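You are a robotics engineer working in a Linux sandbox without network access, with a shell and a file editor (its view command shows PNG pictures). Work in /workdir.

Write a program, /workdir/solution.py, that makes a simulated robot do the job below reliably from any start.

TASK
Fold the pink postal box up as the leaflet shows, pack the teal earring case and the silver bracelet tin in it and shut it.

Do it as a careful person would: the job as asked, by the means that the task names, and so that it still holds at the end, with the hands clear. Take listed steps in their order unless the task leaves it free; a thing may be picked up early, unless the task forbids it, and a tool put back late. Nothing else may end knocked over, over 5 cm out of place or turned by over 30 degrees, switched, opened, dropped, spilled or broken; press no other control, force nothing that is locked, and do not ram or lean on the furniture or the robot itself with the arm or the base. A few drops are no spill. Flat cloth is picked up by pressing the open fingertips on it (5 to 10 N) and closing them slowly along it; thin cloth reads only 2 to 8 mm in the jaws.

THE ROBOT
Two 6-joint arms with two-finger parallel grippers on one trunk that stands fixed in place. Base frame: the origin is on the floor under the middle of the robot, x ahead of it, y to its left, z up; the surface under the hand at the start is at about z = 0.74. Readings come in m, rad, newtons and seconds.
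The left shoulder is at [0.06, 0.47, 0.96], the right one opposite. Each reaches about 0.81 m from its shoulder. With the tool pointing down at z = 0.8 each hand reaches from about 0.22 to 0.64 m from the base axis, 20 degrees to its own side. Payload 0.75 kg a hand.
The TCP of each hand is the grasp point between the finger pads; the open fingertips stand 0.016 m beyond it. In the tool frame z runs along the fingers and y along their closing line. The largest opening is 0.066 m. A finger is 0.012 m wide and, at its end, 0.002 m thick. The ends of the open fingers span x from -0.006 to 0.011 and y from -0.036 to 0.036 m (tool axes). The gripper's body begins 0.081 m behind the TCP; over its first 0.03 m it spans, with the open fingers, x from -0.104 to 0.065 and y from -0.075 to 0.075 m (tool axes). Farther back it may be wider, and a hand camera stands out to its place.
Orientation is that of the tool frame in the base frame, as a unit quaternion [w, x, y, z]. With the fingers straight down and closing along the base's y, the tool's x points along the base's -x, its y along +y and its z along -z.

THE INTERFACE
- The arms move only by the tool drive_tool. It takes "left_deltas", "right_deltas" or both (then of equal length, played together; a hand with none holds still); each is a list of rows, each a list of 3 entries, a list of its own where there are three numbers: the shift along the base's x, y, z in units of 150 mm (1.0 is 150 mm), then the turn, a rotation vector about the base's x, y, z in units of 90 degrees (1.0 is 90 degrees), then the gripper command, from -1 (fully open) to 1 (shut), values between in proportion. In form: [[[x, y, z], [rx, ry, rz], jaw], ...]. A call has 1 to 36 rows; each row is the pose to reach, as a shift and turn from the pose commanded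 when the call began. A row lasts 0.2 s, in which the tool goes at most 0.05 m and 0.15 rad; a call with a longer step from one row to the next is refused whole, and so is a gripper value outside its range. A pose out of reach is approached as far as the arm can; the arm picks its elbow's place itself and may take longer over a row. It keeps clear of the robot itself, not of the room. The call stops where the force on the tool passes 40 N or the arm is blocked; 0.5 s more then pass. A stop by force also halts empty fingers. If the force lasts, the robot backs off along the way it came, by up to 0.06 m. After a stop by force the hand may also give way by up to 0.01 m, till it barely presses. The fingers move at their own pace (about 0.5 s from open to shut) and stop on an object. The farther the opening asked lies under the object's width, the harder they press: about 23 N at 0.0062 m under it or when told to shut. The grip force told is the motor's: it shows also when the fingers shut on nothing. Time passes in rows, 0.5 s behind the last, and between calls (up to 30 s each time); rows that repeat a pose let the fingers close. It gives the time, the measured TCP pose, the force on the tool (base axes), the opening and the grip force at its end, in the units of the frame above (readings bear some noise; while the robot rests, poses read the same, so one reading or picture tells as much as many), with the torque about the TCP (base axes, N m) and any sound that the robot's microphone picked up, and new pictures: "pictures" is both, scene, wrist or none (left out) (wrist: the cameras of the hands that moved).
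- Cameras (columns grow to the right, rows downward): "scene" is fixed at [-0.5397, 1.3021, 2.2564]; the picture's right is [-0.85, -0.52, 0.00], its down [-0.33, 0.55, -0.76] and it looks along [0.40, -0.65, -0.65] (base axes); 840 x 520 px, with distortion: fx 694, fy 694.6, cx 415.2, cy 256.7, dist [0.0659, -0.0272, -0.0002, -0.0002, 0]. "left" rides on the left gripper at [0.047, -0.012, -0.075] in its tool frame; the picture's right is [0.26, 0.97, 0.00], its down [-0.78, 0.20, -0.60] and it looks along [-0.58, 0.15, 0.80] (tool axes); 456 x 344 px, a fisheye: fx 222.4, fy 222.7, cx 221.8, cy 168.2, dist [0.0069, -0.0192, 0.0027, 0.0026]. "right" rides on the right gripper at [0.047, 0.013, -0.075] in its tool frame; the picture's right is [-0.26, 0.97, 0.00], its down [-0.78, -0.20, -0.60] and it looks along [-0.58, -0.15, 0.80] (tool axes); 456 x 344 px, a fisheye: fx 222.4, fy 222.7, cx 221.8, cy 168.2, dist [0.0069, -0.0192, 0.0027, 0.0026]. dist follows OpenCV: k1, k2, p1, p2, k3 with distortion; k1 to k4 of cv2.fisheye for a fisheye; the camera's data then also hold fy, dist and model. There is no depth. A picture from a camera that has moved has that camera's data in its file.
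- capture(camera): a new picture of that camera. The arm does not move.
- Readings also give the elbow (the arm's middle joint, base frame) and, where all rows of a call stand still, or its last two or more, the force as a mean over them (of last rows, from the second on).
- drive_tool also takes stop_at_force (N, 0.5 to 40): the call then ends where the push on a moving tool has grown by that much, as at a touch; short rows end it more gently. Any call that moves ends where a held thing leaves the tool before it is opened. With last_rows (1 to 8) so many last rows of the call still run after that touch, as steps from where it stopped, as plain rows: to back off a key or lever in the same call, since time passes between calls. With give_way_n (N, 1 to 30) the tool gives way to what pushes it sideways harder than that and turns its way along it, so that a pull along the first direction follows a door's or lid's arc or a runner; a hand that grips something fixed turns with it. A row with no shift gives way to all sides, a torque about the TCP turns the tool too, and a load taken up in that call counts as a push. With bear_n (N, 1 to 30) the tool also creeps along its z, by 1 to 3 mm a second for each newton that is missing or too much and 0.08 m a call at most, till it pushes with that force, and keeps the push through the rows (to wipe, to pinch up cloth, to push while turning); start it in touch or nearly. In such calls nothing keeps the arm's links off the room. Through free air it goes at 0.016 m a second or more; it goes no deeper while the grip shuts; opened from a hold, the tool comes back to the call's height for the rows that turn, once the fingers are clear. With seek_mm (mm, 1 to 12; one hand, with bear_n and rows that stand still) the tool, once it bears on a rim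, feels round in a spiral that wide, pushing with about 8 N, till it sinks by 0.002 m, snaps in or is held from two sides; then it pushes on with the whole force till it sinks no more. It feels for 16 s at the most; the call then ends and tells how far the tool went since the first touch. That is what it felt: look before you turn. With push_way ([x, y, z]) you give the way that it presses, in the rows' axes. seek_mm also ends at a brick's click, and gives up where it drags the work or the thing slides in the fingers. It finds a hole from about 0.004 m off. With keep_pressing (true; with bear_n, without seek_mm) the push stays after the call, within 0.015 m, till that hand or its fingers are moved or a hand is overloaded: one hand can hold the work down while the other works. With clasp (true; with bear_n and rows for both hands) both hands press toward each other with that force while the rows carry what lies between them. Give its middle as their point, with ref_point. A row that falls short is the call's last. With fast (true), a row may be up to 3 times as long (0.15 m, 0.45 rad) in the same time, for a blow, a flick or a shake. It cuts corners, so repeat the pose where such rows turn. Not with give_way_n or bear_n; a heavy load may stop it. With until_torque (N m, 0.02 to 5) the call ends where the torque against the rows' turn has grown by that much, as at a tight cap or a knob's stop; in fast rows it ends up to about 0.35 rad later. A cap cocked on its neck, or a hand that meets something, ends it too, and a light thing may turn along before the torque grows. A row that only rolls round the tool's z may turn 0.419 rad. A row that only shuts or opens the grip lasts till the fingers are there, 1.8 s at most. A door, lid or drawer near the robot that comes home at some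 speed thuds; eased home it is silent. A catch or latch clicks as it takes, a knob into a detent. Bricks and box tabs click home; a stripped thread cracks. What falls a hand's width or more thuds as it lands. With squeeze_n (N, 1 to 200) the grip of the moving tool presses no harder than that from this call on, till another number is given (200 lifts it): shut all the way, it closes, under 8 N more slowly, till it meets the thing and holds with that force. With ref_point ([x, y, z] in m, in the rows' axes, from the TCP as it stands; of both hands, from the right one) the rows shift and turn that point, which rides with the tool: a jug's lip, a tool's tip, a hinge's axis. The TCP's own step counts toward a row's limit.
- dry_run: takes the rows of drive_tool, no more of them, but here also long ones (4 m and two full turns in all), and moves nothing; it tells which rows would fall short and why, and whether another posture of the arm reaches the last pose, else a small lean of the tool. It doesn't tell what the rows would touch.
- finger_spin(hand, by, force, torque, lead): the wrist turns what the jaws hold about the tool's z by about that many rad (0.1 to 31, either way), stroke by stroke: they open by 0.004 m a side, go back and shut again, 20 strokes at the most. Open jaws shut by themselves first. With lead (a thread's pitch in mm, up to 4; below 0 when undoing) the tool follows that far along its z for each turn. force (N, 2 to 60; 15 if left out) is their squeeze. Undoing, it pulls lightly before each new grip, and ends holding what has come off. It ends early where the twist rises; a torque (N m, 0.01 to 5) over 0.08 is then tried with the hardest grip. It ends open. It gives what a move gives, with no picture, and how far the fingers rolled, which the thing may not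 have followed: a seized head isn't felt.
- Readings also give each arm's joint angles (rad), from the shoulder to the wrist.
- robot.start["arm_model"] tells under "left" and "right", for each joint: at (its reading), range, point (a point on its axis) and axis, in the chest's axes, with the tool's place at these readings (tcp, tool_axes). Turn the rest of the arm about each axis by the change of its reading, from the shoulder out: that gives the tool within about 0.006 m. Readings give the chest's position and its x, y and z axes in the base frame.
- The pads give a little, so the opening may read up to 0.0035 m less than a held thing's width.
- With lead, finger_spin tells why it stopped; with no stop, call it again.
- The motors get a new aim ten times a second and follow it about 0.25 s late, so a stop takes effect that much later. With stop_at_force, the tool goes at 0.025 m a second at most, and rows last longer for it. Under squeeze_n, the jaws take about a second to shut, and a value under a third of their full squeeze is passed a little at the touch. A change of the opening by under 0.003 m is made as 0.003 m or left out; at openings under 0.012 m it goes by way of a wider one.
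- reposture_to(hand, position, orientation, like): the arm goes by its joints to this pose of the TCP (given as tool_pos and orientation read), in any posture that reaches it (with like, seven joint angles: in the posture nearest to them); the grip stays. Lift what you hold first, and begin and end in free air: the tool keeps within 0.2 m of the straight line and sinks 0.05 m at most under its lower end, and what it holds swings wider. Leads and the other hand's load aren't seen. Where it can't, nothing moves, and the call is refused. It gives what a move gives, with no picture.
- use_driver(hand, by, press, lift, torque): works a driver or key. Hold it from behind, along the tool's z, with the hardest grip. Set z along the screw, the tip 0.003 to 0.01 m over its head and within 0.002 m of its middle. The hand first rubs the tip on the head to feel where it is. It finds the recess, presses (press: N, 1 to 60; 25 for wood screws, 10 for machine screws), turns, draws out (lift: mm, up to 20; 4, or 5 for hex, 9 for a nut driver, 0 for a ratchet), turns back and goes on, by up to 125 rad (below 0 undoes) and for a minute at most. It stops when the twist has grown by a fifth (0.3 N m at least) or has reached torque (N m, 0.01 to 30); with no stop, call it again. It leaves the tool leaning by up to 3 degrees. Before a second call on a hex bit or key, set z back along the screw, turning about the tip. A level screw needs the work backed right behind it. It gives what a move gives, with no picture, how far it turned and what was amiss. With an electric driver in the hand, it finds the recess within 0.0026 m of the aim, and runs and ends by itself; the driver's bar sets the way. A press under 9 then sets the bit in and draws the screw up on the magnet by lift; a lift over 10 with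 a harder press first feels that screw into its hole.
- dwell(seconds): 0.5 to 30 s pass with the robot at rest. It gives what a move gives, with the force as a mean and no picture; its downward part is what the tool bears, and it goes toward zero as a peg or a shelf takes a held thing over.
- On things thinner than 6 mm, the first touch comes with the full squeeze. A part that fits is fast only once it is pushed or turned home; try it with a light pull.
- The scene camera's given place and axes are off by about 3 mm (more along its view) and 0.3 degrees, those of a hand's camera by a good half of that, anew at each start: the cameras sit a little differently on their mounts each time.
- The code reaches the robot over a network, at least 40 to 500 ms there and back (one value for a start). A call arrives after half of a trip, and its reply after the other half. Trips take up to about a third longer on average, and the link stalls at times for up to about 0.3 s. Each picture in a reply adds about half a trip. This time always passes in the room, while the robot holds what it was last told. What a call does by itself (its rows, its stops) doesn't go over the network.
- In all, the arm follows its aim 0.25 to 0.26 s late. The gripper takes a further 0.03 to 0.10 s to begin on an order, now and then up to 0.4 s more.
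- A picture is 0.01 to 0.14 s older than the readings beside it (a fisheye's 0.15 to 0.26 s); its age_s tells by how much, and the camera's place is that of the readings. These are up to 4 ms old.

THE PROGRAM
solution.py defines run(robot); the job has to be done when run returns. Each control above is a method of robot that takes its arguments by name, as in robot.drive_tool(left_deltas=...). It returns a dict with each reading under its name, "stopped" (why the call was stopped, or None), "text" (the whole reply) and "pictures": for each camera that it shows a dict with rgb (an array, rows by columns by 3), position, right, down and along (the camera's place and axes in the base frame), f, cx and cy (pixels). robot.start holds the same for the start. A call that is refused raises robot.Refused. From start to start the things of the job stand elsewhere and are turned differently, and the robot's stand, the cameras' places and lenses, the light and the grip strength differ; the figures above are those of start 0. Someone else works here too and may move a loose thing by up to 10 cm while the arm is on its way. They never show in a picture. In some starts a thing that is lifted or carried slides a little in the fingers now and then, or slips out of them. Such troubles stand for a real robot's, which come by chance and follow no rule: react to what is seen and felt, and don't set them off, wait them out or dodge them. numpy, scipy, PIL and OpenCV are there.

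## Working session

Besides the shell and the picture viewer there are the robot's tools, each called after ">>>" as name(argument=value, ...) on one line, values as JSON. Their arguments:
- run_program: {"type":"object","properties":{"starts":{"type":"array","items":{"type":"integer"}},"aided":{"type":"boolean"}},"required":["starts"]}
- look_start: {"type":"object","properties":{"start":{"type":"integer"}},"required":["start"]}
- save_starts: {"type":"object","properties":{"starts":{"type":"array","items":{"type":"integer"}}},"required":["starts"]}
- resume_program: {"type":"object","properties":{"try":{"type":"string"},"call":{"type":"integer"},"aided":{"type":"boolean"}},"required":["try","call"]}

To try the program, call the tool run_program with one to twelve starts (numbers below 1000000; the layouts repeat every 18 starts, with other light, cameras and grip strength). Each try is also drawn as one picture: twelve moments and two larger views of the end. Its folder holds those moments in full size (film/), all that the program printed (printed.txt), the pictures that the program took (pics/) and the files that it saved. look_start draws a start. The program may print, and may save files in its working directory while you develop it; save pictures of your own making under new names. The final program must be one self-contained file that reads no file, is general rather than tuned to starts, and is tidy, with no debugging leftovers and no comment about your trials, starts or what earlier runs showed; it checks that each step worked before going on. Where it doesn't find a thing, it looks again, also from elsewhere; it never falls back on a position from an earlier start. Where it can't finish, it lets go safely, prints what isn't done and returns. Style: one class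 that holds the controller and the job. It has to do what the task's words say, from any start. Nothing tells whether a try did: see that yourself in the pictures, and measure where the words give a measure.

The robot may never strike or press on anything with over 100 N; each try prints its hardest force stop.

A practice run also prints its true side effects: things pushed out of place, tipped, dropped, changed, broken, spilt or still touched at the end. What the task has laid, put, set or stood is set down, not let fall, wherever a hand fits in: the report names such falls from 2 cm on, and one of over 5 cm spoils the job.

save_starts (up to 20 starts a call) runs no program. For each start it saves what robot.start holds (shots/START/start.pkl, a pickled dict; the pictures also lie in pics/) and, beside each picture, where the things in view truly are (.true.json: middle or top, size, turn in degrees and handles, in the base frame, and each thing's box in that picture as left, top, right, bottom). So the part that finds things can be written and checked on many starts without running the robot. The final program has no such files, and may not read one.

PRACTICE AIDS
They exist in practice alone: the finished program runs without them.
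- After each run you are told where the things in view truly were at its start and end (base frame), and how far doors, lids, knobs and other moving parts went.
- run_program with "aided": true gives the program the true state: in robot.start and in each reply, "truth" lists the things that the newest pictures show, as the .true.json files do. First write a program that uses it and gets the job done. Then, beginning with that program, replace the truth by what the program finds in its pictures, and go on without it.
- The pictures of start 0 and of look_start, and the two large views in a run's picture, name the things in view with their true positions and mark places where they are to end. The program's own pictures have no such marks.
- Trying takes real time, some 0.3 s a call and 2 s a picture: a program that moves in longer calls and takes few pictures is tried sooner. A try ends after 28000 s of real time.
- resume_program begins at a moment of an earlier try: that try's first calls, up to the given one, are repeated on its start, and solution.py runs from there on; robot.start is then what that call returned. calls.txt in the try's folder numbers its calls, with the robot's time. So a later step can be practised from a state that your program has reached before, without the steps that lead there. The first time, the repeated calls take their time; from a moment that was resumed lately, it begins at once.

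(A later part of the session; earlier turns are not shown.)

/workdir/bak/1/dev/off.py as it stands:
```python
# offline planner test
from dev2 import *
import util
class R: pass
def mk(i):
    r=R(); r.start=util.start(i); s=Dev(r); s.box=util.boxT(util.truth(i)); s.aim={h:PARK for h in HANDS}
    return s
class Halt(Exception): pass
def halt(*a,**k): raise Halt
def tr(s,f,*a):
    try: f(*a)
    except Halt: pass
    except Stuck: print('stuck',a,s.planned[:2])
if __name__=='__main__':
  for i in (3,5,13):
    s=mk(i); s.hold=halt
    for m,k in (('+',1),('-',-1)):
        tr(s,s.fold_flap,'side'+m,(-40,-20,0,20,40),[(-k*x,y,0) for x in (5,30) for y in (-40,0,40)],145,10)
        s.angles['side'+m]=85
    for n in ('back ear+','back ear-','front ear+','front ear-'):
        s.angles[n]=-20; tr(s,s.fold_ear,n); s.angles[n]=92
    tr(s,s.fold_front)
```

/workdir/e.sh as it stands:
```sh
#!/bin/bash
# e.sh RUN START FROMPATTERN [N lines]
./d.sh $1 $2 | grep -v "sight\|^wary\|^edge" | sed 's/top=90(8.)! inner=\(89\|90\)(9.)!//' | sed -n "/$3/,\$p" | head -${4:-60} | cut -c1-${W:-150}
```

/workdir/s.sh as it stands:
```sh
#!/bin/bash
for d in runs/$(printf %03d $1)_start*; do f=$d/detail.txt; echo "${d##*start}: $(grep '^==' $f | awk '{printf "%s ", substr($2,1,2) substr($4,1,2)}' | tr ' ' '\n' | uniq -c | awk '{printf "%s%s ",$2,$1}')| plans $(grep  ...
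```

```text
start 213: the program ran to its end; ended at 1441 s after 511 calls; force stops 0; side effects: none; picture: runs/112_start213/film.png
truly, at the start (base frame, m): pink postal box middle [0.323, 0.171, 0.741], turned -121.0 degrees; teal earring case middle [0.662, -0.156, 0.757], turned 74.0 degrees; pink postal box inside top [0.325, 0.17, 0.743], turned -121.0 degrees; silver bracelet tin middle [0.579, -0.122, 0.757], turned 68.0 degrees; pink postal box left side middle [0.383, 0.271, 0.741], turned to -0.0 degrees (shut 90.0, open 0.0); pink postal box left back ear middle [0.458, 0.226, 0.741], turned to 0.0 degrees (shut 90.0, open 0.0); pink postal box back wall middle [0.401, 0.125, 0.741], turned to -0.0 degrees (shut 90.0, open 0.0); pink postal box left front ear middle [0.307, 0.315, 0.741], turned to -0.0 degrees (shut 90.0, open 0.0); pink postal box front wall middle [0.245, 0.218, 0.741], turned to -0.0 degrees (shut 90.0, open 0.0); pink postal box wall top middle [0.218, 0.234, 0.741], turned to -0.0 degrees (shut 90.0, open 0.0); pink postal box left lid wing middle [0.53, 0.168, 0.741], turned to 0.0 degrees (shut 90.0, open 0.0); pink postal box lid middle [0.475, 0.081, 0.741], turned to -0.0 degrees (shut 90.0, open 0.0); pink postal box right side middle [0.264, 0.072, 0.741], turned to -0.0 degrees (shut 90.0, open 0.0); pink postal box inner wall middle [0.19, 0.251, 0.741], turned to -0.0 degrees (shut 90.0, open 0.0); pink postal box right back ear middle [0.34, 0.027, 0.741], turned to 0.0 degrees (shut 90.0, open 0.0); pink postal box right front ear middle [0.189, 0.117, 0.741], turned to -0.0 degrees (shut 90.0, open 0.0)
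truly, at the end (base frame, m): pink postal box middle [0.313, 0.087, 0.741], turned -141.0 degrees; pink postal box inside top [0.314, 0.085, 0.743], turned -141.0 degrees; pink postal box wall top middle [0.276, 0.132, 0.8], turned to 89.3 degrees (shut 90.0, open 0.0); pink postal box front wall middle [0.274, 0.135, 0.771], turned to 89.6 degrees (shut 90.0, open 0.0); pink postal box left side middle [0.38, 0.141, 0.771], turned to 89.8 degrees (shut 90.0, open 0.0); pink postal box inner wall middle [0.278, 0.13, 0.771], turned to 91.1 degrees (shut 90.0, open 0.0); pink postal box left lid wing middle [0.378, 0.133, 0.775], turned to 96.9 degrees (shut 90.0, open 0.0); pink postal box lid middle [0.317, 0.081, 0.796], turned to 95.3 degrees (shut 90.0, open 0.0)
truly, parts that move: pink postal box left side turns from 90 (shut) to 0 (open) degrees: -0 at the start, -0 to 151.2 on the way, 89.8 at the end; pink postal box left back ear turns from 90 (shut) to 0 (open) degrees: 0 at the start, -44.8 to 155.7 on the way, 89.5 at the end; pink postal box back wall turns from 90 (shut) to 0 (open) degrees: -0 at the start, -0.6 to 90.5 on the way, 88 at the end; pink postal box left front ear turns from 90 (shut) to 0 (open) degrees: -0 at the start, -44.9 to 149.5 on the way, 89.6 at the end; pink postal box front wall turns from 90 (shut) to 0 (open) degrees: -0 at the start, -0.1 to 90.5 on the way, 89.6 at the end; pink postal box wall top turns from 90 (shut) to 0 (open) degrees: -0 at the start, -0 to 97.8 on the way, 89.3 at the end; pink postal box left lid wing turns from 90 (shut) to 0 (open) degrees: 0 at the start, 0 to 170.1 on the way, 96.9 at the end; pink postal box lid turns from 90 (shut) to 0 (open) degrees: -0 at the start, -0.2 to 95.3 on the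 way, 95.3 at the end
The box is folded, packed and shut.

start 214: the program ran to its end; ended at 1662 s after 536 calls; force stops 0; side effects: none; picture: runs/112_start214/film.png
truly, at the start (base frame, m): pink postal box middle [0.349, 0.157, 0.741], turned -136.0 degrees; teal earring case middle [0.57, -0.121, 0.757], turned -69.0 degrees; pink postal box inside top [0.35, 0.156, 0.743], turned -136.0 degrees; silver bracelet tin middle [0.657, -0.098, 0.757], turned -75.0 degrees; pink postal box right lid wing middle [0.4, -0.043, 0.741], turned to 0.0 degrees (shut 90.0, open 0.0); pink postal box right back ear middle [0.327, 0.014, 0.741], turned to 0.0 degrees (shut 90.0, open 0.0); pink postal box right side middle [0.266, 0.077, 0.741], turned to -0.0 degrees (shut 90.0, open 0.0); pink postal box right front ear middle [0.205, 0.14, 0.741], turned to -0.0 degrees (shut 90.0, open 0.0); pink postal box lid flap middle [0.528, -0.028, 0.741], turned to -0.0 degrees (shut 90.0, open 0.0); pink postal box front wall middle [0.286, 0.223, 0.741], turned to -0.0 degrees (shut 90.0, open 0.0); pink postal box lid middle [0.472, 0.03, 0.741], turned to -0.0 degrees (shut 90.0, open 0.0); pink postal box wall top middle [0.264, 0.246, 0.741], turned to -0.0 degrees (shut 90.0, open 0.0); grey order pad middle [0.614, -0.109, 0.744], turned -75.0 degrees; pink postal box inner wall middle [0.242, 0.269, 0.741], turned to -0.0 degrees (shut 90.0, open 0.0); pink postal box back wall middle [0.412, 0.092, 0.741], turned to -0.0 degrees (shut 90.0, open 0.0); pink postal box left side middle [0.433, 0.238, 0.741], turned to -0.0 degrees (shut 90.0, open 0.0)
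truly, at the end (base frame, m): pink postal box middle [0.434, 0.057, 0.741], turned 38.0 degrees; pink postal box inside top [0.433, 0.059, 0.743], turned 38.0 degrees
truly, parts that move: pink postal box right lid wing turns from 90 (shut) to 0 (open) degrees: 0 at the start, -1.5 to 172 on the way, 101 at the end; pink postal box right back ear turns from 90 (shut) to 0 (open) degrees: 0 at the start, -66.6 to 154 on the way, 89.5 at the end; pink postal box right side turns from 90 (shut) to 0 (open) degrees: -0 at the start, -0 to 157.7 on the way, 90.3 at the end; pink postal box right front ear turns from 90 (shut) to 0 (open) degrees: -0 at the start, -65.1 to 154.5 on the way, 89.6 at the end; pink postal box lid flap turns from 90 (shut) to 0 (open) degrees: -0 at the start, -3.1 to 108 on the way, 84.3 at the end; pink postal box front wall turns from 90 (shut) to 0 (open) degrees: -0 at the start, -0.3 to 90.5 on the way, 89.5 at the end; pink postal box lid turns from 90 (shut) to 0 (open) degrees: -0 at the start, -0.2 to 95.3 on the way, 95.3 at the end; pink postal box wall top turns from 90 (shut) to 0 (open) degrees: -0 at the start, -0.1 to 97.6 on the way, 87.4 at the end
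The box is folded, packed and shut.

start 215: the program ran to its end; ended at 1547 s after 541 calls; force stops 1, the hardest at 40 N; side effects: none; picture: runs/112_start215/film.png
truly, at the start (base frame, m): pink postal box middle [0.305, 0.269, 0.741], turned -158.0 degrees; teal earring case middle [0.579, -0.133, 0.757], turned -24.0 degrees; pink postal box inside top [0.306, 0.267, 0.743], turned -158.0 degrees; silver bracelet tin middle [0.625, -0.055, 0.757], turned -30.0 degrees; pink postal box left side middle [0.412, 0.313, 0.741], turned to -0.0 degrees (shut 90.0, open 0.0); pink postal box left back ear middle [0.445, 0.231, 0.741], turned to 0.0 degrees (shut 90.0, open 0.0); pink postal box back wall middle [0.339, 0.185, 0.741], turned to -0.0 degrees (shut 90.0, open 0.0); pink postal box left front ear middle [0.379, 0.394, 0.741], turned to -0.0 degrees (shut 90.0, open 0.0); leaflet middle [0.53, 0.446, 0.873], turned -32.0 degrees; pink postal box front wall middle [0.271, 0.353, 0.741], turned to -0.0 degrees (shut 90.0, open 0.0); pink postal box left lid wing middle [0.468, 0.142, 0.741], turned to 0.0 degrees (shut 90.0, open 0.0); pink postal box lid middle [0.372, 0.106, 0.741], turned to -0.0 degrees (shut 90.0, open 0.0); pink postal box wall top middle [0.258, 0.383, 0.741], turned to -0.0 degrees (shut 90.0, open 0.0); pink postal box right side middle [0.198, 0.225, 0.741], turned to -0.0 degrees (shut 90.0, open 0.0); pink postal box right back ear middle [0.231, 0.144, 0.741], turned to 0.0 degrees (shut 90.0, open 0.0); pink postal box inner wall middle [0.246, 0.412, 0.741], turned to -0.0 degrees (shut 90.0, open 0.0)
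truly, at the end (base frame, m): pink postal box middle [0.426, -0.031, 0.741], turned -143.0 degrees; teal earring case middle [0.4, -0.053, 0.752], turned -53.0 degrees; pink postal box inside top [0.427, -0.032, 0.743], turned -143.0 degrees; silver bracelet tin middle [0.453, -0.014, 0.752], turned -8.0 degrees; leaflet middle [0.53, 0.446, 0.873], turned -32.0 degrees; pink postal box right lid wing middle [0.459, -0.204, 0.813], turned to 100.2 degrees (shut 90.0, open 0.0); pink postal box lid flap middle [0.556, -0.203, 0.843], turned to 59.6 degrees (shut 90.0, open 0.0)
truly, parts that move: pink postal box left side turns from 90 (shut) to 0 (open) degrees: -0 at the start, -0 to 158.4 on the way, 91 at the end; pink postal box left back ear turns from 90 (shut) to 0 (open) degrees: 0 at the start, -69.5 to 155.1 on the way, 89.9 at the end; pink postal box back wall turns from 90 (shut) to 0 (open) degrees: -0 at the start, -0.7 to 73.2 on the way, 26.9 at the end; pink postal box left front ear turns from 90 (shut) to 0 (open) degrees: -0 at the start, -69.5 to 151.2 on the way, 89.6 at the end; pink postal box front wall turns from 90 (shut) to 0 (open) degrees: -0 at the start, -0.1 to 90.5 on the way, 89.5 at the end; pink postal box left lid wing turns from 90 (shut) to 0 (open) degrees: 0 at the start, 0 to 168.7 on the way, 98.3 at the end; pink postal box lid turns from 90 (shut) to 0 (open) degrees: -0 at the start, -0.4 to 8.2 on the way, -0.3 at the end; pink postal box wall top turns from 90 (shut) to 0 (open) degrees: -0 at the start, -0.1 to 97.6 on the way, 85.9 at the end
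shutting the lid: stopped in row 26 (right hand): the arm was blocked; the commanded pose is now the measured one
shutting the lid: stopped in row 30 (right hand): the arm was blocked; the commanded pose is now the measured one
shutting the lid: stopped in row 22 (right hand): the arm was blocked; the commanded pose is now the measured one
shutting the lid: stopped in row 33 (right hand): the force on the tool passed its limit at 40 N (the readings are from after the stop); the commanded pose is now the measured one
shutting the lid: stopped in row 32 (right hand): the arm was blocked; the commanded pose is now the measured one
Given up: shutting the lid did not work. Not done: shutting the lid

start 198: the program ran to its end; ended at 1748 s after 598 calls; force stops 1, the hardest at 40 N; side effects: none; picture: runs/112_start198/film.png
truly, at the start (base frame, m): pink postal box middle [0.348, 0.068, 0.741], turned 156.0 degrees; teal earring case middle [0.464, -0.348, 0.757], turned 91.0 degrees; pink postal box inside top [0.347, 0.067, 0.743], turned 156.0 degrees; silver bracelet tin middle [0.374, -0.34, 0.757], turned 85.0 degrees; grey order pad middle [0.419, -0.344, 0.744], turned 85.0 degrees; pink postal box left lid wing middle [0.368, -0.137, 0.741], turned to 0.0 degrees (shut 90.0, open 0.0); pink postal box back wall middle [0.311, -0.014, 0.741], turned to -0.0 degrees (shut 90.0, open 0.0); pink postal box right back ear middle [0.207, 0.036, 0.741], turned to 0.0 degrees (shut 90.0, open 0.0); pink postal box lid flap middle [0.242, -0.166, 0.741], turned to -0.0 degrees (shut 90.0, open 0.0); pink postal box right side middle [0.243, 0.116, 0.741], turned to -0.0 degrees (shut 90.0, open 0.0); pink postal box lid middle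 [0.275, -0.092, 0.741], turned to -0.0 degrees (shut 90.0, open 0.0); pink postal box left back ear middle [0.417, -0.059, 0.741], turned to 0.0 degrees (shut 90.0, open 0.0); pink postal box right lid wing middle [0.18, -0.052, 0.741], turned to 0.0 degrees (shut 90.0, open 0.0); pink postal box front wall middle [0.385, 0.151, 0.741], turned to -0.0 degrees (shut 90.0, open 0.0); pink postal box right front ear middle [0.279, 0.196, 0.741], turned to -0.0 degrees (shut 90.0, open 0.0); pink postal box left side middle [0.453, 0.021, 0.741], turned to -0.0 degrees (shut 90.0, open 0.0)
truly, at the end (base frame, m): pink postal box middle [0.319, 0.002, 0.741], turned -17.0 degrees; pink postal box inside top [0.319, 0.003, 0.743], turned -17.0 degrees; grey order pad middle [0.419, -0.344, 0.744], turned 85.0 degrees
truly, parts that move: pink postal box left lid wing turns from 90 (shut) to 0 (open) degrees: 0 at the start, 0 to 168.5 on the way, 96.8 at the end; pink postal box back wall turns from 90 (shut) to 0 (open) degrees: -0 at the start, -0.7 to 90.5 on the way, 88 at the end; pink postal box right back ear turns from 90 (shut) to 0 (open) degrees: 0 at the start, -55.8 to 154.7 on the way, 89.5 at the end; pink postal box lid flap turns from 90 (shut) to 0 (open) degrees: -0 at the start, -0 to 110.4 on the way, 84.5 at the end; pink postal box right side turns from 90 (shut) to 0 (open) degrees: -0 at the start, -0 to 154.3 on the way, 89.8 at the end; pink postal box lid turns from 90 (shut) to 0 (open) degrees: -0 at the start, -0.2 to 95.4 on the way, 95.3 at the end; pink postal box left back ear turns from 90 (shut) to 0 (open) degrees: 0 at the start, -70.5 to 154 on the way, 89.5 at the end; pink postal box right lid wing turns from 90 (shut)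 to 0 (open) degrees: 0 at the start, 0 to 172 on the way, 98 at the end
locking the inner wall: stopped in row 4 (left hand): the force on the tool passed its limit at 40 N (the readings are from after the stop); the commanded pose is now the measured one
raising a wing: the arm fell short
The box is folded, packed and shut.

start 200: the program ran to its end; ended at 1523 s after 494 calls; force stops 0; side effects: none; picture: runs/112_start200/film.png
truly, at the start (base frame, m): pink postal box middle [0.432, 0.089, 0.741], turned -164.0 degrees; teal earring case middle [0.324, -0.427, 0.757], turned -34.0 degrees; pink postal box inside top [0.432, 0.087, 0.743], turned -164.0 degrees; silver bracelet tin middle [0.381, -0.358, 0.757], turned -40.0 degrees; pink postal box right side middle [0.321, 0.057, 0.741], turned to -0.0 degrees (shut 90.0, open 0.0); pink postal box right front ear middle [0.297, 0.141, 0.741], turned to -0.0 degrees (shut 90.0, open 0.0); pink postal box right back ear middle [0.345, -0.027, 0.741], turned to 0.0 degrees (shut 90.0, open 0.0); pink postal box front wall middle [0.407, 0.176, 0.741], turned to -0.0 degrees (shut 90.0, open 0.0); pink postal box back wall middle [0.457, 0.001, 0.741], turned to -0.0 degrees (shut 90.0, open 0.0); pink postal box wall top middle [0.398, 0.207, 0.741], turned to -0.0 degrees (shut 90.0, open 0.0); pink postal box inner wall middle [0.389, 0.238, 0.741], turned to -0.0 degrees (shut 90.0, open 0.0); pink postal box right lid wing middle [0.382, -0.112, 0.741], turned to 0.0 degrees (shut 90.0, open 0.0); grey order pad middle [0.353, -0.392, 0.744], turned -40.0 degrees; pink postal box left side middle [0.543, 0.121, 0.741], turned to -0.0 degrees (shut 90.0, open 0.0); pink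 postal box lid middle [0.48, -0.081, 0.741], turned to -0.0 degrees (shut 90.0, open 0.0); pink postal box left front ear middle [0.519, 0.205, 0.741], turned to -0.0 degrees (shut 90.0, open 0.0)
truly, at the end (base frame, m): pink postal box inside top [0.363, 0.088, 0.743], turned -152.0 degrees; grey order pad middle [0.353, -0.392, 0.744], turned -40.0 degrees; pink postal box wall top middle [0.335, 0.141, 0.8], turned to 87.8 degrees (shut 90.0, open 0.0); pink postal box front wall middle [0.333, 0.144, 0.771], turned to 89.5 degrees (shut 90.0, open 0.0); pink postal box inner wall middle [0.337, 0.138, 0.771], turned to 91.5 degrees (shut 90.0, open 0.0); pink postal box lid flap middle [0.339, 0.134, 0.769], turned to 84.8 degrees (shut 90.0, open 0.0); pink postal box lid middle [0.366, 0.084, 0.796], turned to 95.0 degrees (shut 90.0, open 0.0); pink postal box left side middle [0.439, 0.131, 0.771], turned to 89.8 degrees (shut 90.0, open 0.0); pink postal box left lid wing middle [0.435, 0.123, 0.776], turned to 98.2 degrees (shut 90.0, open 0.0)
truly, parts that move: pink postal box right side turns from 90 (shut) to 0 (open) degrees: -0 at the start, -0 to 149.6 on the way, 89.8 at the end; pink postal box right front ear turns from 90 (shut) to 0 (open) degrees: -0 at the start, -38.7 to 154.1 on the way, 89.6 at the end; pink postal box right back ear turns from 90 (shut) to 0 (open) degrees: 0 at the start, -38.6 to 156.1 on the way, 89.5 at the end; pink postal box front wall turns from 90 (shut) to 0 (open) degrees: -0 at the start, -0.1 to 90.4 on the way, 89.5 at the end; pink postal box back wall turns from 90 (shut) to 0 (open) degrees: -0 at the start, -0.5 to 90.5 on the way, 88 at the end; pink postal box wall top turns from 90 (shut)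 to 0 (open) degrees: -0 at the start, -0 to 98.6 on the way, 87.8 at the end; pink postal box inner wall turns from 90 (shut) to 0 (open) degrees: -0 at the start, -0 to 110.7 on the way, 91.5 at the end; pink postal box right lid wing turns from 90 (shut) to 0 (open) degrees: 0 at the start, 0 to 164.5 on the way, 92.7 at the end
The box is folded, packed and shut.
```

```bash
cd /workdir && ./s.sh 112; ./e.sh 112 215 'raising the back' 100; cat src/e_shut.py
```

```text
198: rasi2 tuea4 liin1 loin2 rawi3 rafl1 raba1 paea1 pabr1 shli1 | plans 3.1 5.4 | slides 13 | END 598 t 1748.0 real 1100
200: rasi2 tuea4 liin1 loin1 rawi2 rafl1 raba1 paea1 pabr1 shli1 | plans 3.2 | slides 6 | END 494 t 1523.1 real 937
202: rasi2 tuea4 liin1 loin1 rawi2 rafl1 raba1 paea1 pabr1 shli2 | plans 5.7 | slides 11 | END 534 t 1489.8 real 946
204: rasi2 tuea4 liin1 loin1 rawi2 rafl1 raba1 paea1 pabr1 shli1 | plans | slides 11 | END 542 t 1627.1 real 993
208: rasi2 tuea4 liin1 loin1 rawi2 rafl1 raba2 paea1 pabr1 shli1 | plans 3.5 3.5 4.4 | slides 9 | END 531 t 1718.8 real 1048
209: rasi2 tuea4 liin1 loin1 rawi2 rafl1 raba1 paea1 pabr1 shli1 | plans 5.8 | slides 13 | END 560 t 1675.5 real 1020
210: rasi2 tuea4 liin1 loin1 rawi2 rafl1 raba1 paea1 pabr1 shli1 | plans 4.0 3.6 | slides 8 | END 512 t 1487.2 real 943
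211: rasi2 tuea4 liin1 loin1 rawi2 rafl1 raba1 paea2 pabr1 shli1 | plans 3.3 5.5 | slides 8 | END 513 t 1484.3 real 939
212: rasi2 tuea4 liin1 loin1 rawi2 rafl1 raba1 paea1 pabr2 shli1 | plans 4.5 4.0 | slides 7 | END 504 t 1489.4 real 937
213: rasi2 tuea4 liin1 loin1 rawi2 rafl1 raba1 paea1 pabr1 shli1 | plans 4.0 4.0 | slides 9 | END 511 t 1440.8 real 942
214: rasi2 tuea4 liin1 loin1 rawi2 rafl1 raba1 paea1 pabr1 shli1 | plans | slides 11 | END 536 t 1661.9 real 1052
215: rasi2 tuea4 liin1 loin1 rawi2 rafl1 raba1 paea1 pabr1 shli5 | plans 3.9 3.4 7.0 8.2 9.4 | slides 9 | END 541 t 1547.1 real 978
== raising the back wall #367 t=1074 real=736
slide #367 left 0.0 by -0.06,0.06,48
  look #369 l sh 0.90 n 53 err -4,1,-1,-0.4 
  inspect #378  sh 0.87 n 679 err 1,1,0,-0.2 
plan right 0.6 at 0.33,0.14,228
  stroke -20,0,-25,-1 hold -21,-10 z 0.2,0.0,-1.0
  look #379 l sh 0.68 n 131 err 4,3,-0,0.3 
  look #382 r sh 0.83 n 122 err 2,4,-1,0.0 
  inspect #393  sh 0.87 n 689 err 1,2,0,-0.4 back=31(31) lid=-0(0) flap=59(60)
== packing the earring case #393 t=1149 real=784
  locate #395 case 0.68 at 0.578,-0.136 err -1,-3,0
  locate #395  tin 0.76 at 0.623,-0.058 err -2,-3,30
plan right 0.5 at 0.33,0.14,227
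pack #395 right -20 -20 0 0.0026720177034972943
  locate #397 case 0.67 at 0.581,-0.137 err 2,-4,0
  look #405 r sh 0.80 n 87 err -1,1,-0,0.1 
  locate #411 case 0.66 at 0.309,0.114 err 2,-2,-2
  look #411 l sh 0.88 n 334 err 0,2,-1,-0.5 
  inspect #415  sh 0.84 n 710 err 1,3,0,-0.4 
== packing the bracelet tin #415 t=1221 real=815
  locate #416  tin 0.84 at 0.623,-0.059 err -2,-4,30
plan right 1.8 at 0.33,0.14,227
pack #416 right 40 40 0 0.2837233129854817
  locate #418  tin 0.91 at 0.623,-0.059 err -2,-4,30
  look #425 r sh 0.84 n 112 err -0,3,0,-0.3 
  locate #434  tin 0.85 at 0.354,0.163 err 1,-1,-2
  look #434 l sh 0.80 n 298 err 0,1,-1,0.1 
  inspect #438  sh 0.87 n 635 err 1,2,0,-0.2 
== shutting the lid #438 t=1284 real=844
slide #438 left 0.0 by 0.08,-0.15,-12
  look #441 l sh 0.84 n 64 err -1,0,-1,-0.3 
  inspect #449  sh 0.85 n 637 err -0,3,0,-0.5 top=90(86) inner=90(93) flap=57(60)
plan right 0.6 at 0.41,-0.01,215
shut #449 right [-15.   0. -10.  -1.] [ 15.   0. -30.   1.]
  look #450 l sh 0.74 n 202 err 1,5,-1,-0.5 
   >> 452 the right forearm leant on something, up to 29 N
   >> 452 stopped in row 26 (right hand): the arm was blocked; the commanded pose is now the measured one
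RECOVER 452 None []
off #454 right 0 [0.  0.5 1.3 1.  1.  1.  1.  1.  1.  1.  5.  2.1 2.  2.  2.  2.  2.  2. ]
   >> 455 the right forearm leant on something, up to 31 N
   >> 455 stopped in row 7 (right hand): the arm was blocked (forearm on something outside); the commanded pose is now the measured one
off #457 right 1 [0.  0.5 1.3 1.  1.  1.  1.  1.  1.  1.  5.  2.1 2.  2.  2.  2.  2.  2. ]
off #458 left 0 [0.  0.5 1.  1.  1.  1.  1.  1.  1.  1.  2.2 2.  2.  2.  2.  2.  2.2 2.1]
  inspect #465  sh 0.89 n 701 err 1,4,0,-0.2 top=90(86) inner=90(93)
== shutting the lid #465 t=1358 real=886
plan right 3.4 at 0.41,-0.01,217
shut #465 right [  0.   0. -20.   1.] [  0.   0. -30.   1.]
  look #466 l sh 0.72 n 216 err 0,5,-1,-0.8 
   >> 468 the right forearm leant on something, up to 11 N
   >> 468 stopped in row 30 (right hand): the arm was blocked; the commanded pose is now the measured one
RECOVER 468 None []
off #470 right 0 [0.  0.5 1.1 1.  1.  1.  1.  1.  1.  1.  5.  4.  2.  2.2 2.  2.  2.  2.2]
   >> 471 the right forearm leant on something, up to 45 N
   >> 471 hardest press of base, trunk or arm so far: 43 N
   >> 471 stopped in row 10 (right hand): the arm was blocked (forearm on something outside); the commanded pose is now the measured one
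   >> 472 hardest press of base, trunk or arm so far: 43 N
   >> 473 hardest press of base, trunk or arm so far: 43 N
off #473 right 1 [0.  0.5 1.1 1.  1.  1.  1.  1.  1.  1.  5.  4.  2.  2.2 2.  2.  2.  2.2]
   >> 474 hardest press of base, trunk or arm so far: 43 N
off #474 left 0 [0.  0.5 1.  1.  1.  1.  1.  1.  1.  1.  2.2 2.  2.  2.  2.  2.1 2.2 2.1]
   >> 475 hardest press of base, trunk or arm so far: 43 N
   >> 476 hardest press of base, trunk or arm so far: 43 N
   >> 477 hardest press of base, trunk or arm so far: 43 N
   >> 478 hardest press of base, trunk or arm so far: 43 N
   >> 479 hardest press of base, trunk or arm so far: 43 N
  inspect #481  sh 0.92 n 735 err 2,5,0,-0.5 top=90(86) inner=90(93)
== shutting the lid #481 t=1398 real=907
plan right 7.0 at 0.42,-0.02,217
shut #481 right [  0.   0. -20.  -1.] [ 0.  0. 15. -1.]
   >> 482 hardest press of base, trunk or arm so far: 43 N
  look #482 l sh 0.75 n 282 err 0,6,-1,-0.3 
   >> 483 hardest press of base, trunk or arm so far: 43 N
   >> 484 hardest press of base, trunk or arm so far: 43 N
   >> 485 the right forearm leant on something, up to 29 N
   >> 485 hardest press of base, trunk or arm so far: 43 N
   >> 485 stopped in row 22 (right hand): the arm was blocked; the commanded pose is now the measured one
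RECOVER 485 None []
   >> 486 hardest press of base, trunk or arm so far: 43 N
   >> 487 hardest press of base, trunk or arm so far: 43 N
off #487 right 0 [0.  0.5 1.  1.  1.  1.  1.  1.  1.  1.  2.  2.  2.  2.  2.  2.  2.  2. ]
   >> 488 the right forearm leant on something, up to 42 N
   >> 488 hardest press of base, trunk or arm so far: 43 N
   >> 488 stopped in row 8 (right hand): the arm was blocked (forearm on something outside); the commanded pose is now the measured one
   >> 489 hardest press of base, trunk or arm so far: 43 N
   >> 490 hardest press of base, trunk or arm so far: 43 N
off #490 right 1 [0.  0.5 1.  1.  1.  1.  1.  1.  1.  1.  2.  2.  2.  2.  2.  2.  2.  2. ]
   >> 491 hardest press of base, trunk or arm so far: 43 N
off #491 left 0 [ 0.9  2.3  4.7  4.2  2.8  1.9  1.7  1.8  2.3  3.4  4.7  3.5  2.6 14.1 17.2 14.3  3.2  4.2]
   >> 492 hardest press of base, trunk or arm so far: 43 N
   >> 493 hardest press of base, trunk or arm so far: 43 N
   >> 494 hardest press of base, trunk or arm so far: 43 N
   >> 495 hardest press of base, trunk or arm so far: 43 N
   >> 496 hardest press of base, trunk or arm so far: 43 N
  inspect #498  sh 0.93 n 782 err 2,2,0,-0.2 top=90(86) inner=90(93) flap=57(60)
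== shutting the lid #498 t=1436 real=927
plan right 8.2 at 0.42,-0.02,218
shut #498 right [  0.   0. -20.   1.] [  0.   8. -30.   1.]
   >> 499 hardest press of base, trunk or arm so far: 43 N
  look #499 l sh 0.70 n 232 err 1,5,-1,-0.7 
   >> 500 hardest press of base, trunk or arm so far: 43 N

    # ---------------------------------------------------------------- shutting

    def touch(self, stroke, name, s, ramp, width=0., force=0., **angles):
        """Way with a fingertip on a panel's outer face, s mm from its crease, when the box has these angles."""
        F = inv(stroke.frame) @ panel_frames({**self.angles, **angles})[name]
        out, _, up = apply(F, np.array([s, 0, -1.5 if width else -3]) * MM) / MM
        return stroke.at(out, up, ramp, width, force * F[:3:2, 2], -1)

    def press_on(self, ways, speed=.06):
        """Each hand goes to its way against a spring, and beyond it by nearly as much as it is held back now."""
        tracks = {}
        for h, (T, width, push) in ways.items():
            held = np.clip(.85 * (self.true_pose(h, self.aim[h]) - self.tool(h))[:3, 3], -.018, .018)
            steps = self.line(h, [(pose(held) @ self.box @ T, width, self.box[:3, :3] @ push)], speed)
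            tracks[h] = steps + steps[-1:] * 2
        self.play(tracks)
        self.note('lack', *[h[0] + fmt((T - inv(self.box) @ self.tool(h))[:3, 3] / MM) for h, (T, *_) in ways.items()])
        self.show('push', h)

    def shut(self):
        """One hand pushes the lid over and backs the box; the other tucks the flap in and presses the lid home."""
        pusher = Stroke(CREASES['back'], (-15, 0, 15), (0,), range(-30, 31, 10))
        tucker = Stroke(CREASES['front'], (-15, 0, 15), (0, -8, 8))
        on_lid, on_flap, tucker.width = partial(self.touch, pusher, 'lid'), partial(self.touch, tucker, 'flap'), 0.

        def cup(lid):
            """One finger on the lid and the other behind the upright back wall."""
            span = (50 * np.cos(np.radians(lid)) + 10, 50 * np.sin(np.radians(lid)) + 1.5)
            return on_lid(50, np.degrees(np.arctan2(*span)), np.hypot(*span), 4, back=90, lid=lid)

        back, lid, flap = (self.angles[name] for name in ('back', 'lid', 'flap'))
        states = [{'back': max(b, back), 'lid': min(max(l, lid), 50)} for b, l in ((45, 0), (60, 2), (75, 4), (88, 20))]

        def over():
            under = on_lid(110, 55, 20, back=back - 12)
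            return [(under[0] @ pose(-.06 * EZ), *under[1:]), under, on_lid(92, 55, 20, back=back - 8)] + [
                on_lid(max(s - .85 * lid, 15), *way, **state)
                for (s, *way), state in zip(((80, 55, 20), (60, 55, 30, 1), (52, 58, 45, 2), (50, 60, 56, 4)), states)]

        half, home = {'back': 90, 'lid': 54}, {'back': 90, 'lid': 70, 'flap': 106}
        aside, aloft = partial(tucker.at, 55, 65, 45), partial(tucker.at, 60, 130, 30)
        push = self.stroke_task(pusher, over() + [cup(54), cup(70)], [{}] * 3 + states + [half, home], .1)
        ways = tucker.at(3, 50, 50), aside(), aloft(), on_flap(44, 35, **half, flap=flap - 12), on_flap(36, 35, **home)
        tuck = self.stroke_task(tucker, ways, [half] * 4 + [home, {'back': 90, 'lid': 38}], .03)
        askew = pusher.grid[push.picks, :1] + tucker.grid[tuck.picks, 0]
        plan = self.arrange(push, tuck._replace(coupling=(askew / 10) ** 2))
        h, g = plan.hand, OTHER[plan.hand]
        pusher.pick, tucker.pick = push.picks[plan.path], tuck.picks[plan.others[0]]
        self.note('shut', h, pusher.grid[pusher.pick], tucker.grid[tucker.pick])

        self.travel(g, self.box @ tucker.at(45, 110, 30)[0], OPEN, pictures='wrist')
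        self.look(g)
        self.run_stroke(g, [tucker.at(20, 50, 50), tucker.at(4, 50, 50)], .1)
        self.settle(g, 2 * MM)
        self.push[g] = self.box[:3, 1] / 2
        self.travel(h, self.box @ over()[0][0], .02)
        self.loose.update(back=(60, 90), lid=(20, 65), flap=(flap - 20, flap + 5))
        self.run_stroke(h, over()[1:4], rest=0)
        for way in over()[4:] + [cup(a) for a in (29, 38, 46) if a > lid] + [cup(54)] * 2:
            self.press_on({g: tucker.at(1.5, 50, 50), h: way})
        self.angles.update(back=89., lid=52.)
        self.run_stroke(g, [tucker.at(20, 50, 50)], .015, 0)
        self.show('free', h)
        self.run_stroke(g, [aside(), aloft()], .1, 0)
        for bent in (107, 111, 115):
            self.inspect(.006, [g])
            if self.angles['back'] < 80 or self.angles['lid'] < 33:
                raise Stuck('the lid does not come over')
            if self.angles['lid'] < 61:
                self.travel(g, self.box @ raised(on_flap(44, 35)[0], .04), 0.)
                self.run_stroke(g, [on_flap(44, 35, flap=self.angles['flap'] - 12)])
                self.settle(g)
                for r, force, a in ((44, 1, 62), (42, 2, 85), (38, 3, bent)):
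                    self.press_on({g: on_flap(r, 35, 0, force, flap=a)}, .04)
            else:
                self.travel(g, self.box @ tucker.at(40, 90, 35)[0], 0.)
                self.run_stroke(g, [tucker.at(10, 72, 35), on_flap(36, 35, 0, 3, flap=bent)], .04)
            self.loose.update(back=(85, 90), lid=(62, 78), flap=(55, 105))
            for lid in [a for a in (46, 52, 57, 62, 68, 73) if a > self.angles['lid']]:
                self.press_on({h: cup(lid), g: on_flap(min(38, 168 - 2 * lid), 35, 0, 3, lid=lid, flap=bent)})
            self.angles.update(lid=72., flap=100.)
            self.run_stroke(g, [tucker.at(30, 85, 35), aloft()], .08, 0)
            self.inspect(.006, [g])
            if self.angles['flap'] > 71 and self.bent('back', 'lid') > 153:
                break
            self.loose.update(back=(85, 90), lid=(40, 65), flap=(55, 75))
            self.press_on({h: cup(52)}, .04)
        else:
            raise Stuck('the flap does not go in')
        self.loose.update(back=(85, 90), lid=(55, 95), flap=(40, 100))
        self.travel(g, self.box @ tucker.at(-22, 135, 30)[0], 0.)
        tucker.ramp = 30.
        self.press_home(g, tucker)
        self.show('down', g)
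        self.run_stroke(h, [on_lid(55, 40, 60, back=70, lid=60), on_lid(100, 40, 60, back=55, lid=55)], .08, 0)
        self.run_stroke(g, [tucker.at(-22, 70), tucker.at(-10, 130)], .05, 0)

    def press_home(self, h, stroke):
        """Press the lid down a little at a time, but not against something that holds it back."""
        self.run_stroke(h, [stroke.at(-22, 95)], rest=0)
        for up, force, rest in ((72, 2, 2), (64, 3, 2), (59, 4, 2), (53, 6, 12)):
            self.run_stroke(h, [stroke.at(-22, up, push=(0, -force))], .03, rest)
            self.note('lag', up, round(self.tip(h, stroke)[1] - up), fmt(self.now[h + '_contact_force']))
            if self.tip(h, stroke)[1] > up + 9:
                break
        self.angles.update(lid=92., flap=86.)

    def press_lid(self):
        """Press home a lid whose flap is in."""
        stroke = Stroke(CREASES['front'], (-15, 0, 15), (10, 25, -5))
        task = self.stroke_task(stroke, [stroke.at(-22, up, width=0) for up in (110, 55)], [{}, {'lid': 90}], .03)
        plan = self.arrange(task)
        h, stroke.pick, stroke.width = plan.hand, task.picks[plan.path], 0.
        self.travel(h, self.box @ stroke.at(-22, 135)[0], 0.)
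        self.loose.update(back=(60, 90), lid=(55, 95))
        self.press_home(h, stroke)
        self.run_stroke(h, [stroke.at(-22, 70), stroke.at(-22, 130)], .05, 0)
```

View /workdir/runs/112_start215/film.png

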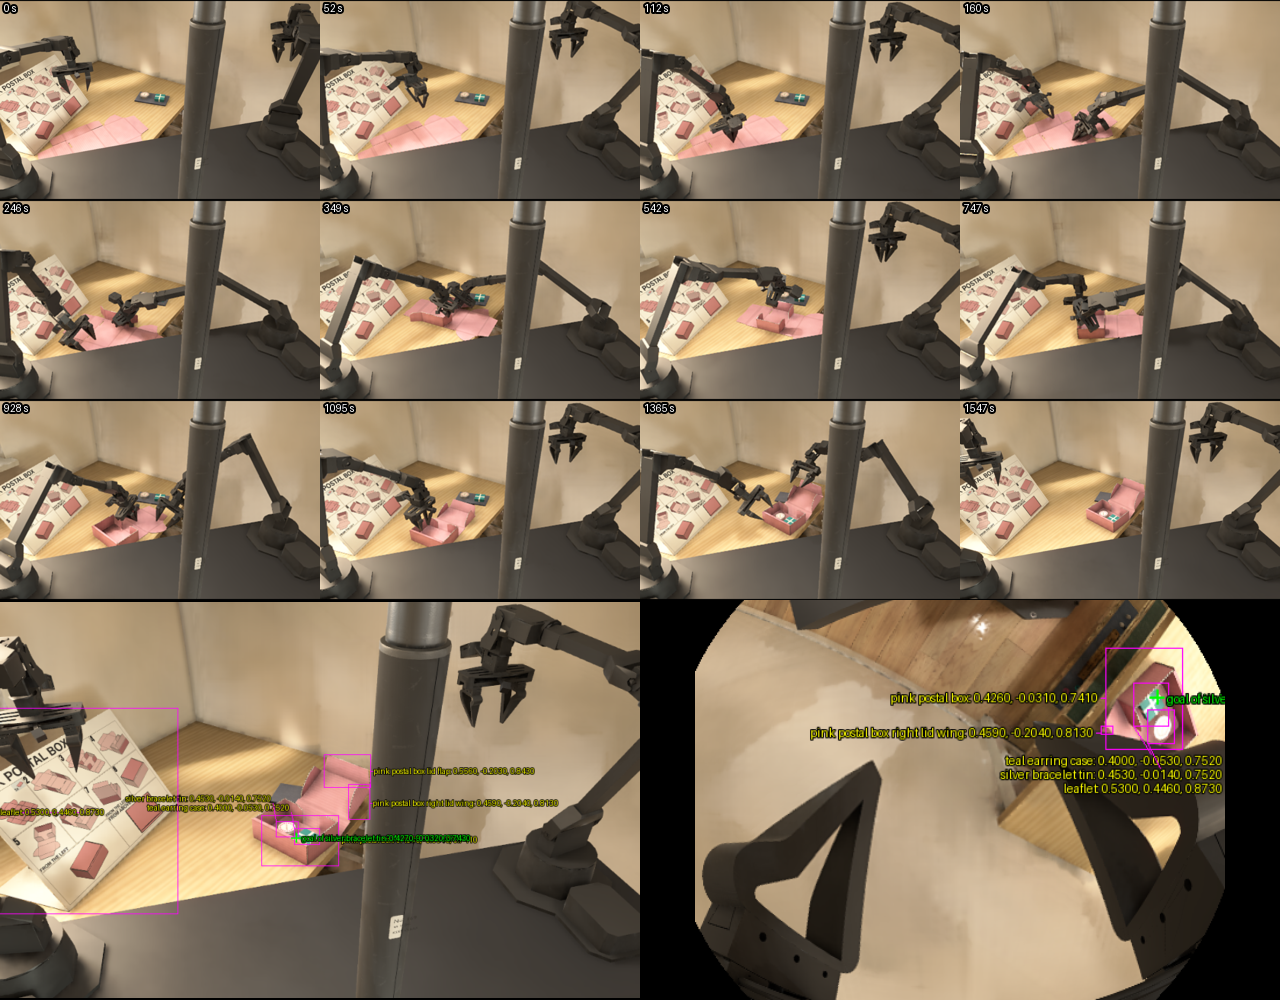

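```bash
cd /workdir && cat dev/off.py; cat dev/fo.py; python3 dev/fo.py 112 215 r 450-458; grep -l "leant on" runs/*/detail.txt | tail -30
```

```text
from dev2 import *
def restore(run,call,start):
    class R: start={'t':1}
    os.chdir('/tmp'); s=Dev(R); s.back(run,call,start); s.out=sys.stdout; return s
import sys; sys.path.insert(0,'/workdir/dev')
from dev2 import *
run,start,h=int(sys.argv[1]),sys.argv[2],sys.argv[3]; h={'l':'left','r':'right'}[h]
log,_=pickle.load(open(f'/workdir/runs/{run:03d}_start{start}/log.pkl','rb'))
for rng in sys.argv[4:]:
    a,b=map(int,rng.split('-'))
    for name,_,r,e in log[1:]:
        if a<=e['n']<=b and name!='capture' and 'left_tool_pos' in r:
            B=e['box']; T=inv(B)@e['tool'][h]; C=inv(B)@e['cmd'][h]
            print(e['n'],name[:3],'tip',fmt(apply(T,EZ*TIP)*1e3),'z',fmt(T[:3,2],1),'w',round(r[h+'_grip_width']*1e3),'F',fmt(B[:3,:3].T@r[h+'_contact_force']),'Fo',fmt(B[:3,:3].T@r[OTHER[h]+'_contact_force']),'STOP'*bool(r['stopped']))
450 dri tip 85,90,157 z -0.3,-0.2,-0.9 w 66 F -1,-1,-0 Fo -0,3,-1 
451 dri tip 84,88,158 z -0.3,-0.2,-0.9 w 66 F -1,-1,-0 Fo 2,-2,-1 
452 dri tip 48,268,111 z -0.2,-0.8,-0.6 w 20 F -11,6,-3 Fo -2,2,1 STOP
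453 rep tip 48,267,111 z -0.2,-0.8,-0.6 w 20 F -11,5,-4 Fo 1,-1,0 
454 rep tip 49,268,111 z -0.2,-0.8,-0.6 w 20 F 4,-3,-1 Fo 1,-1,-1 
455 dri tip 52,264,128 z -0.1,-0.8,-0.6 w 42 F -6,2,-0 Fo -0,1,1 STOP
456 rep tip 52,264,128 z -0.1,-0.8,-0.6 w 42 F -5,3,-0 Fo 1,-2,-0 
457 rep tip 52,264,128 z -0.1,-0.8,-0.6 w 42 F 4,-3,-1 Fo 2,0,0 
458 dri tip 50,269,189 z -0.1,-0.8,-0.6 w 42 F -3,2,-0 Fo 1,-1,-0 
runs/112_start215/detail.txt
```

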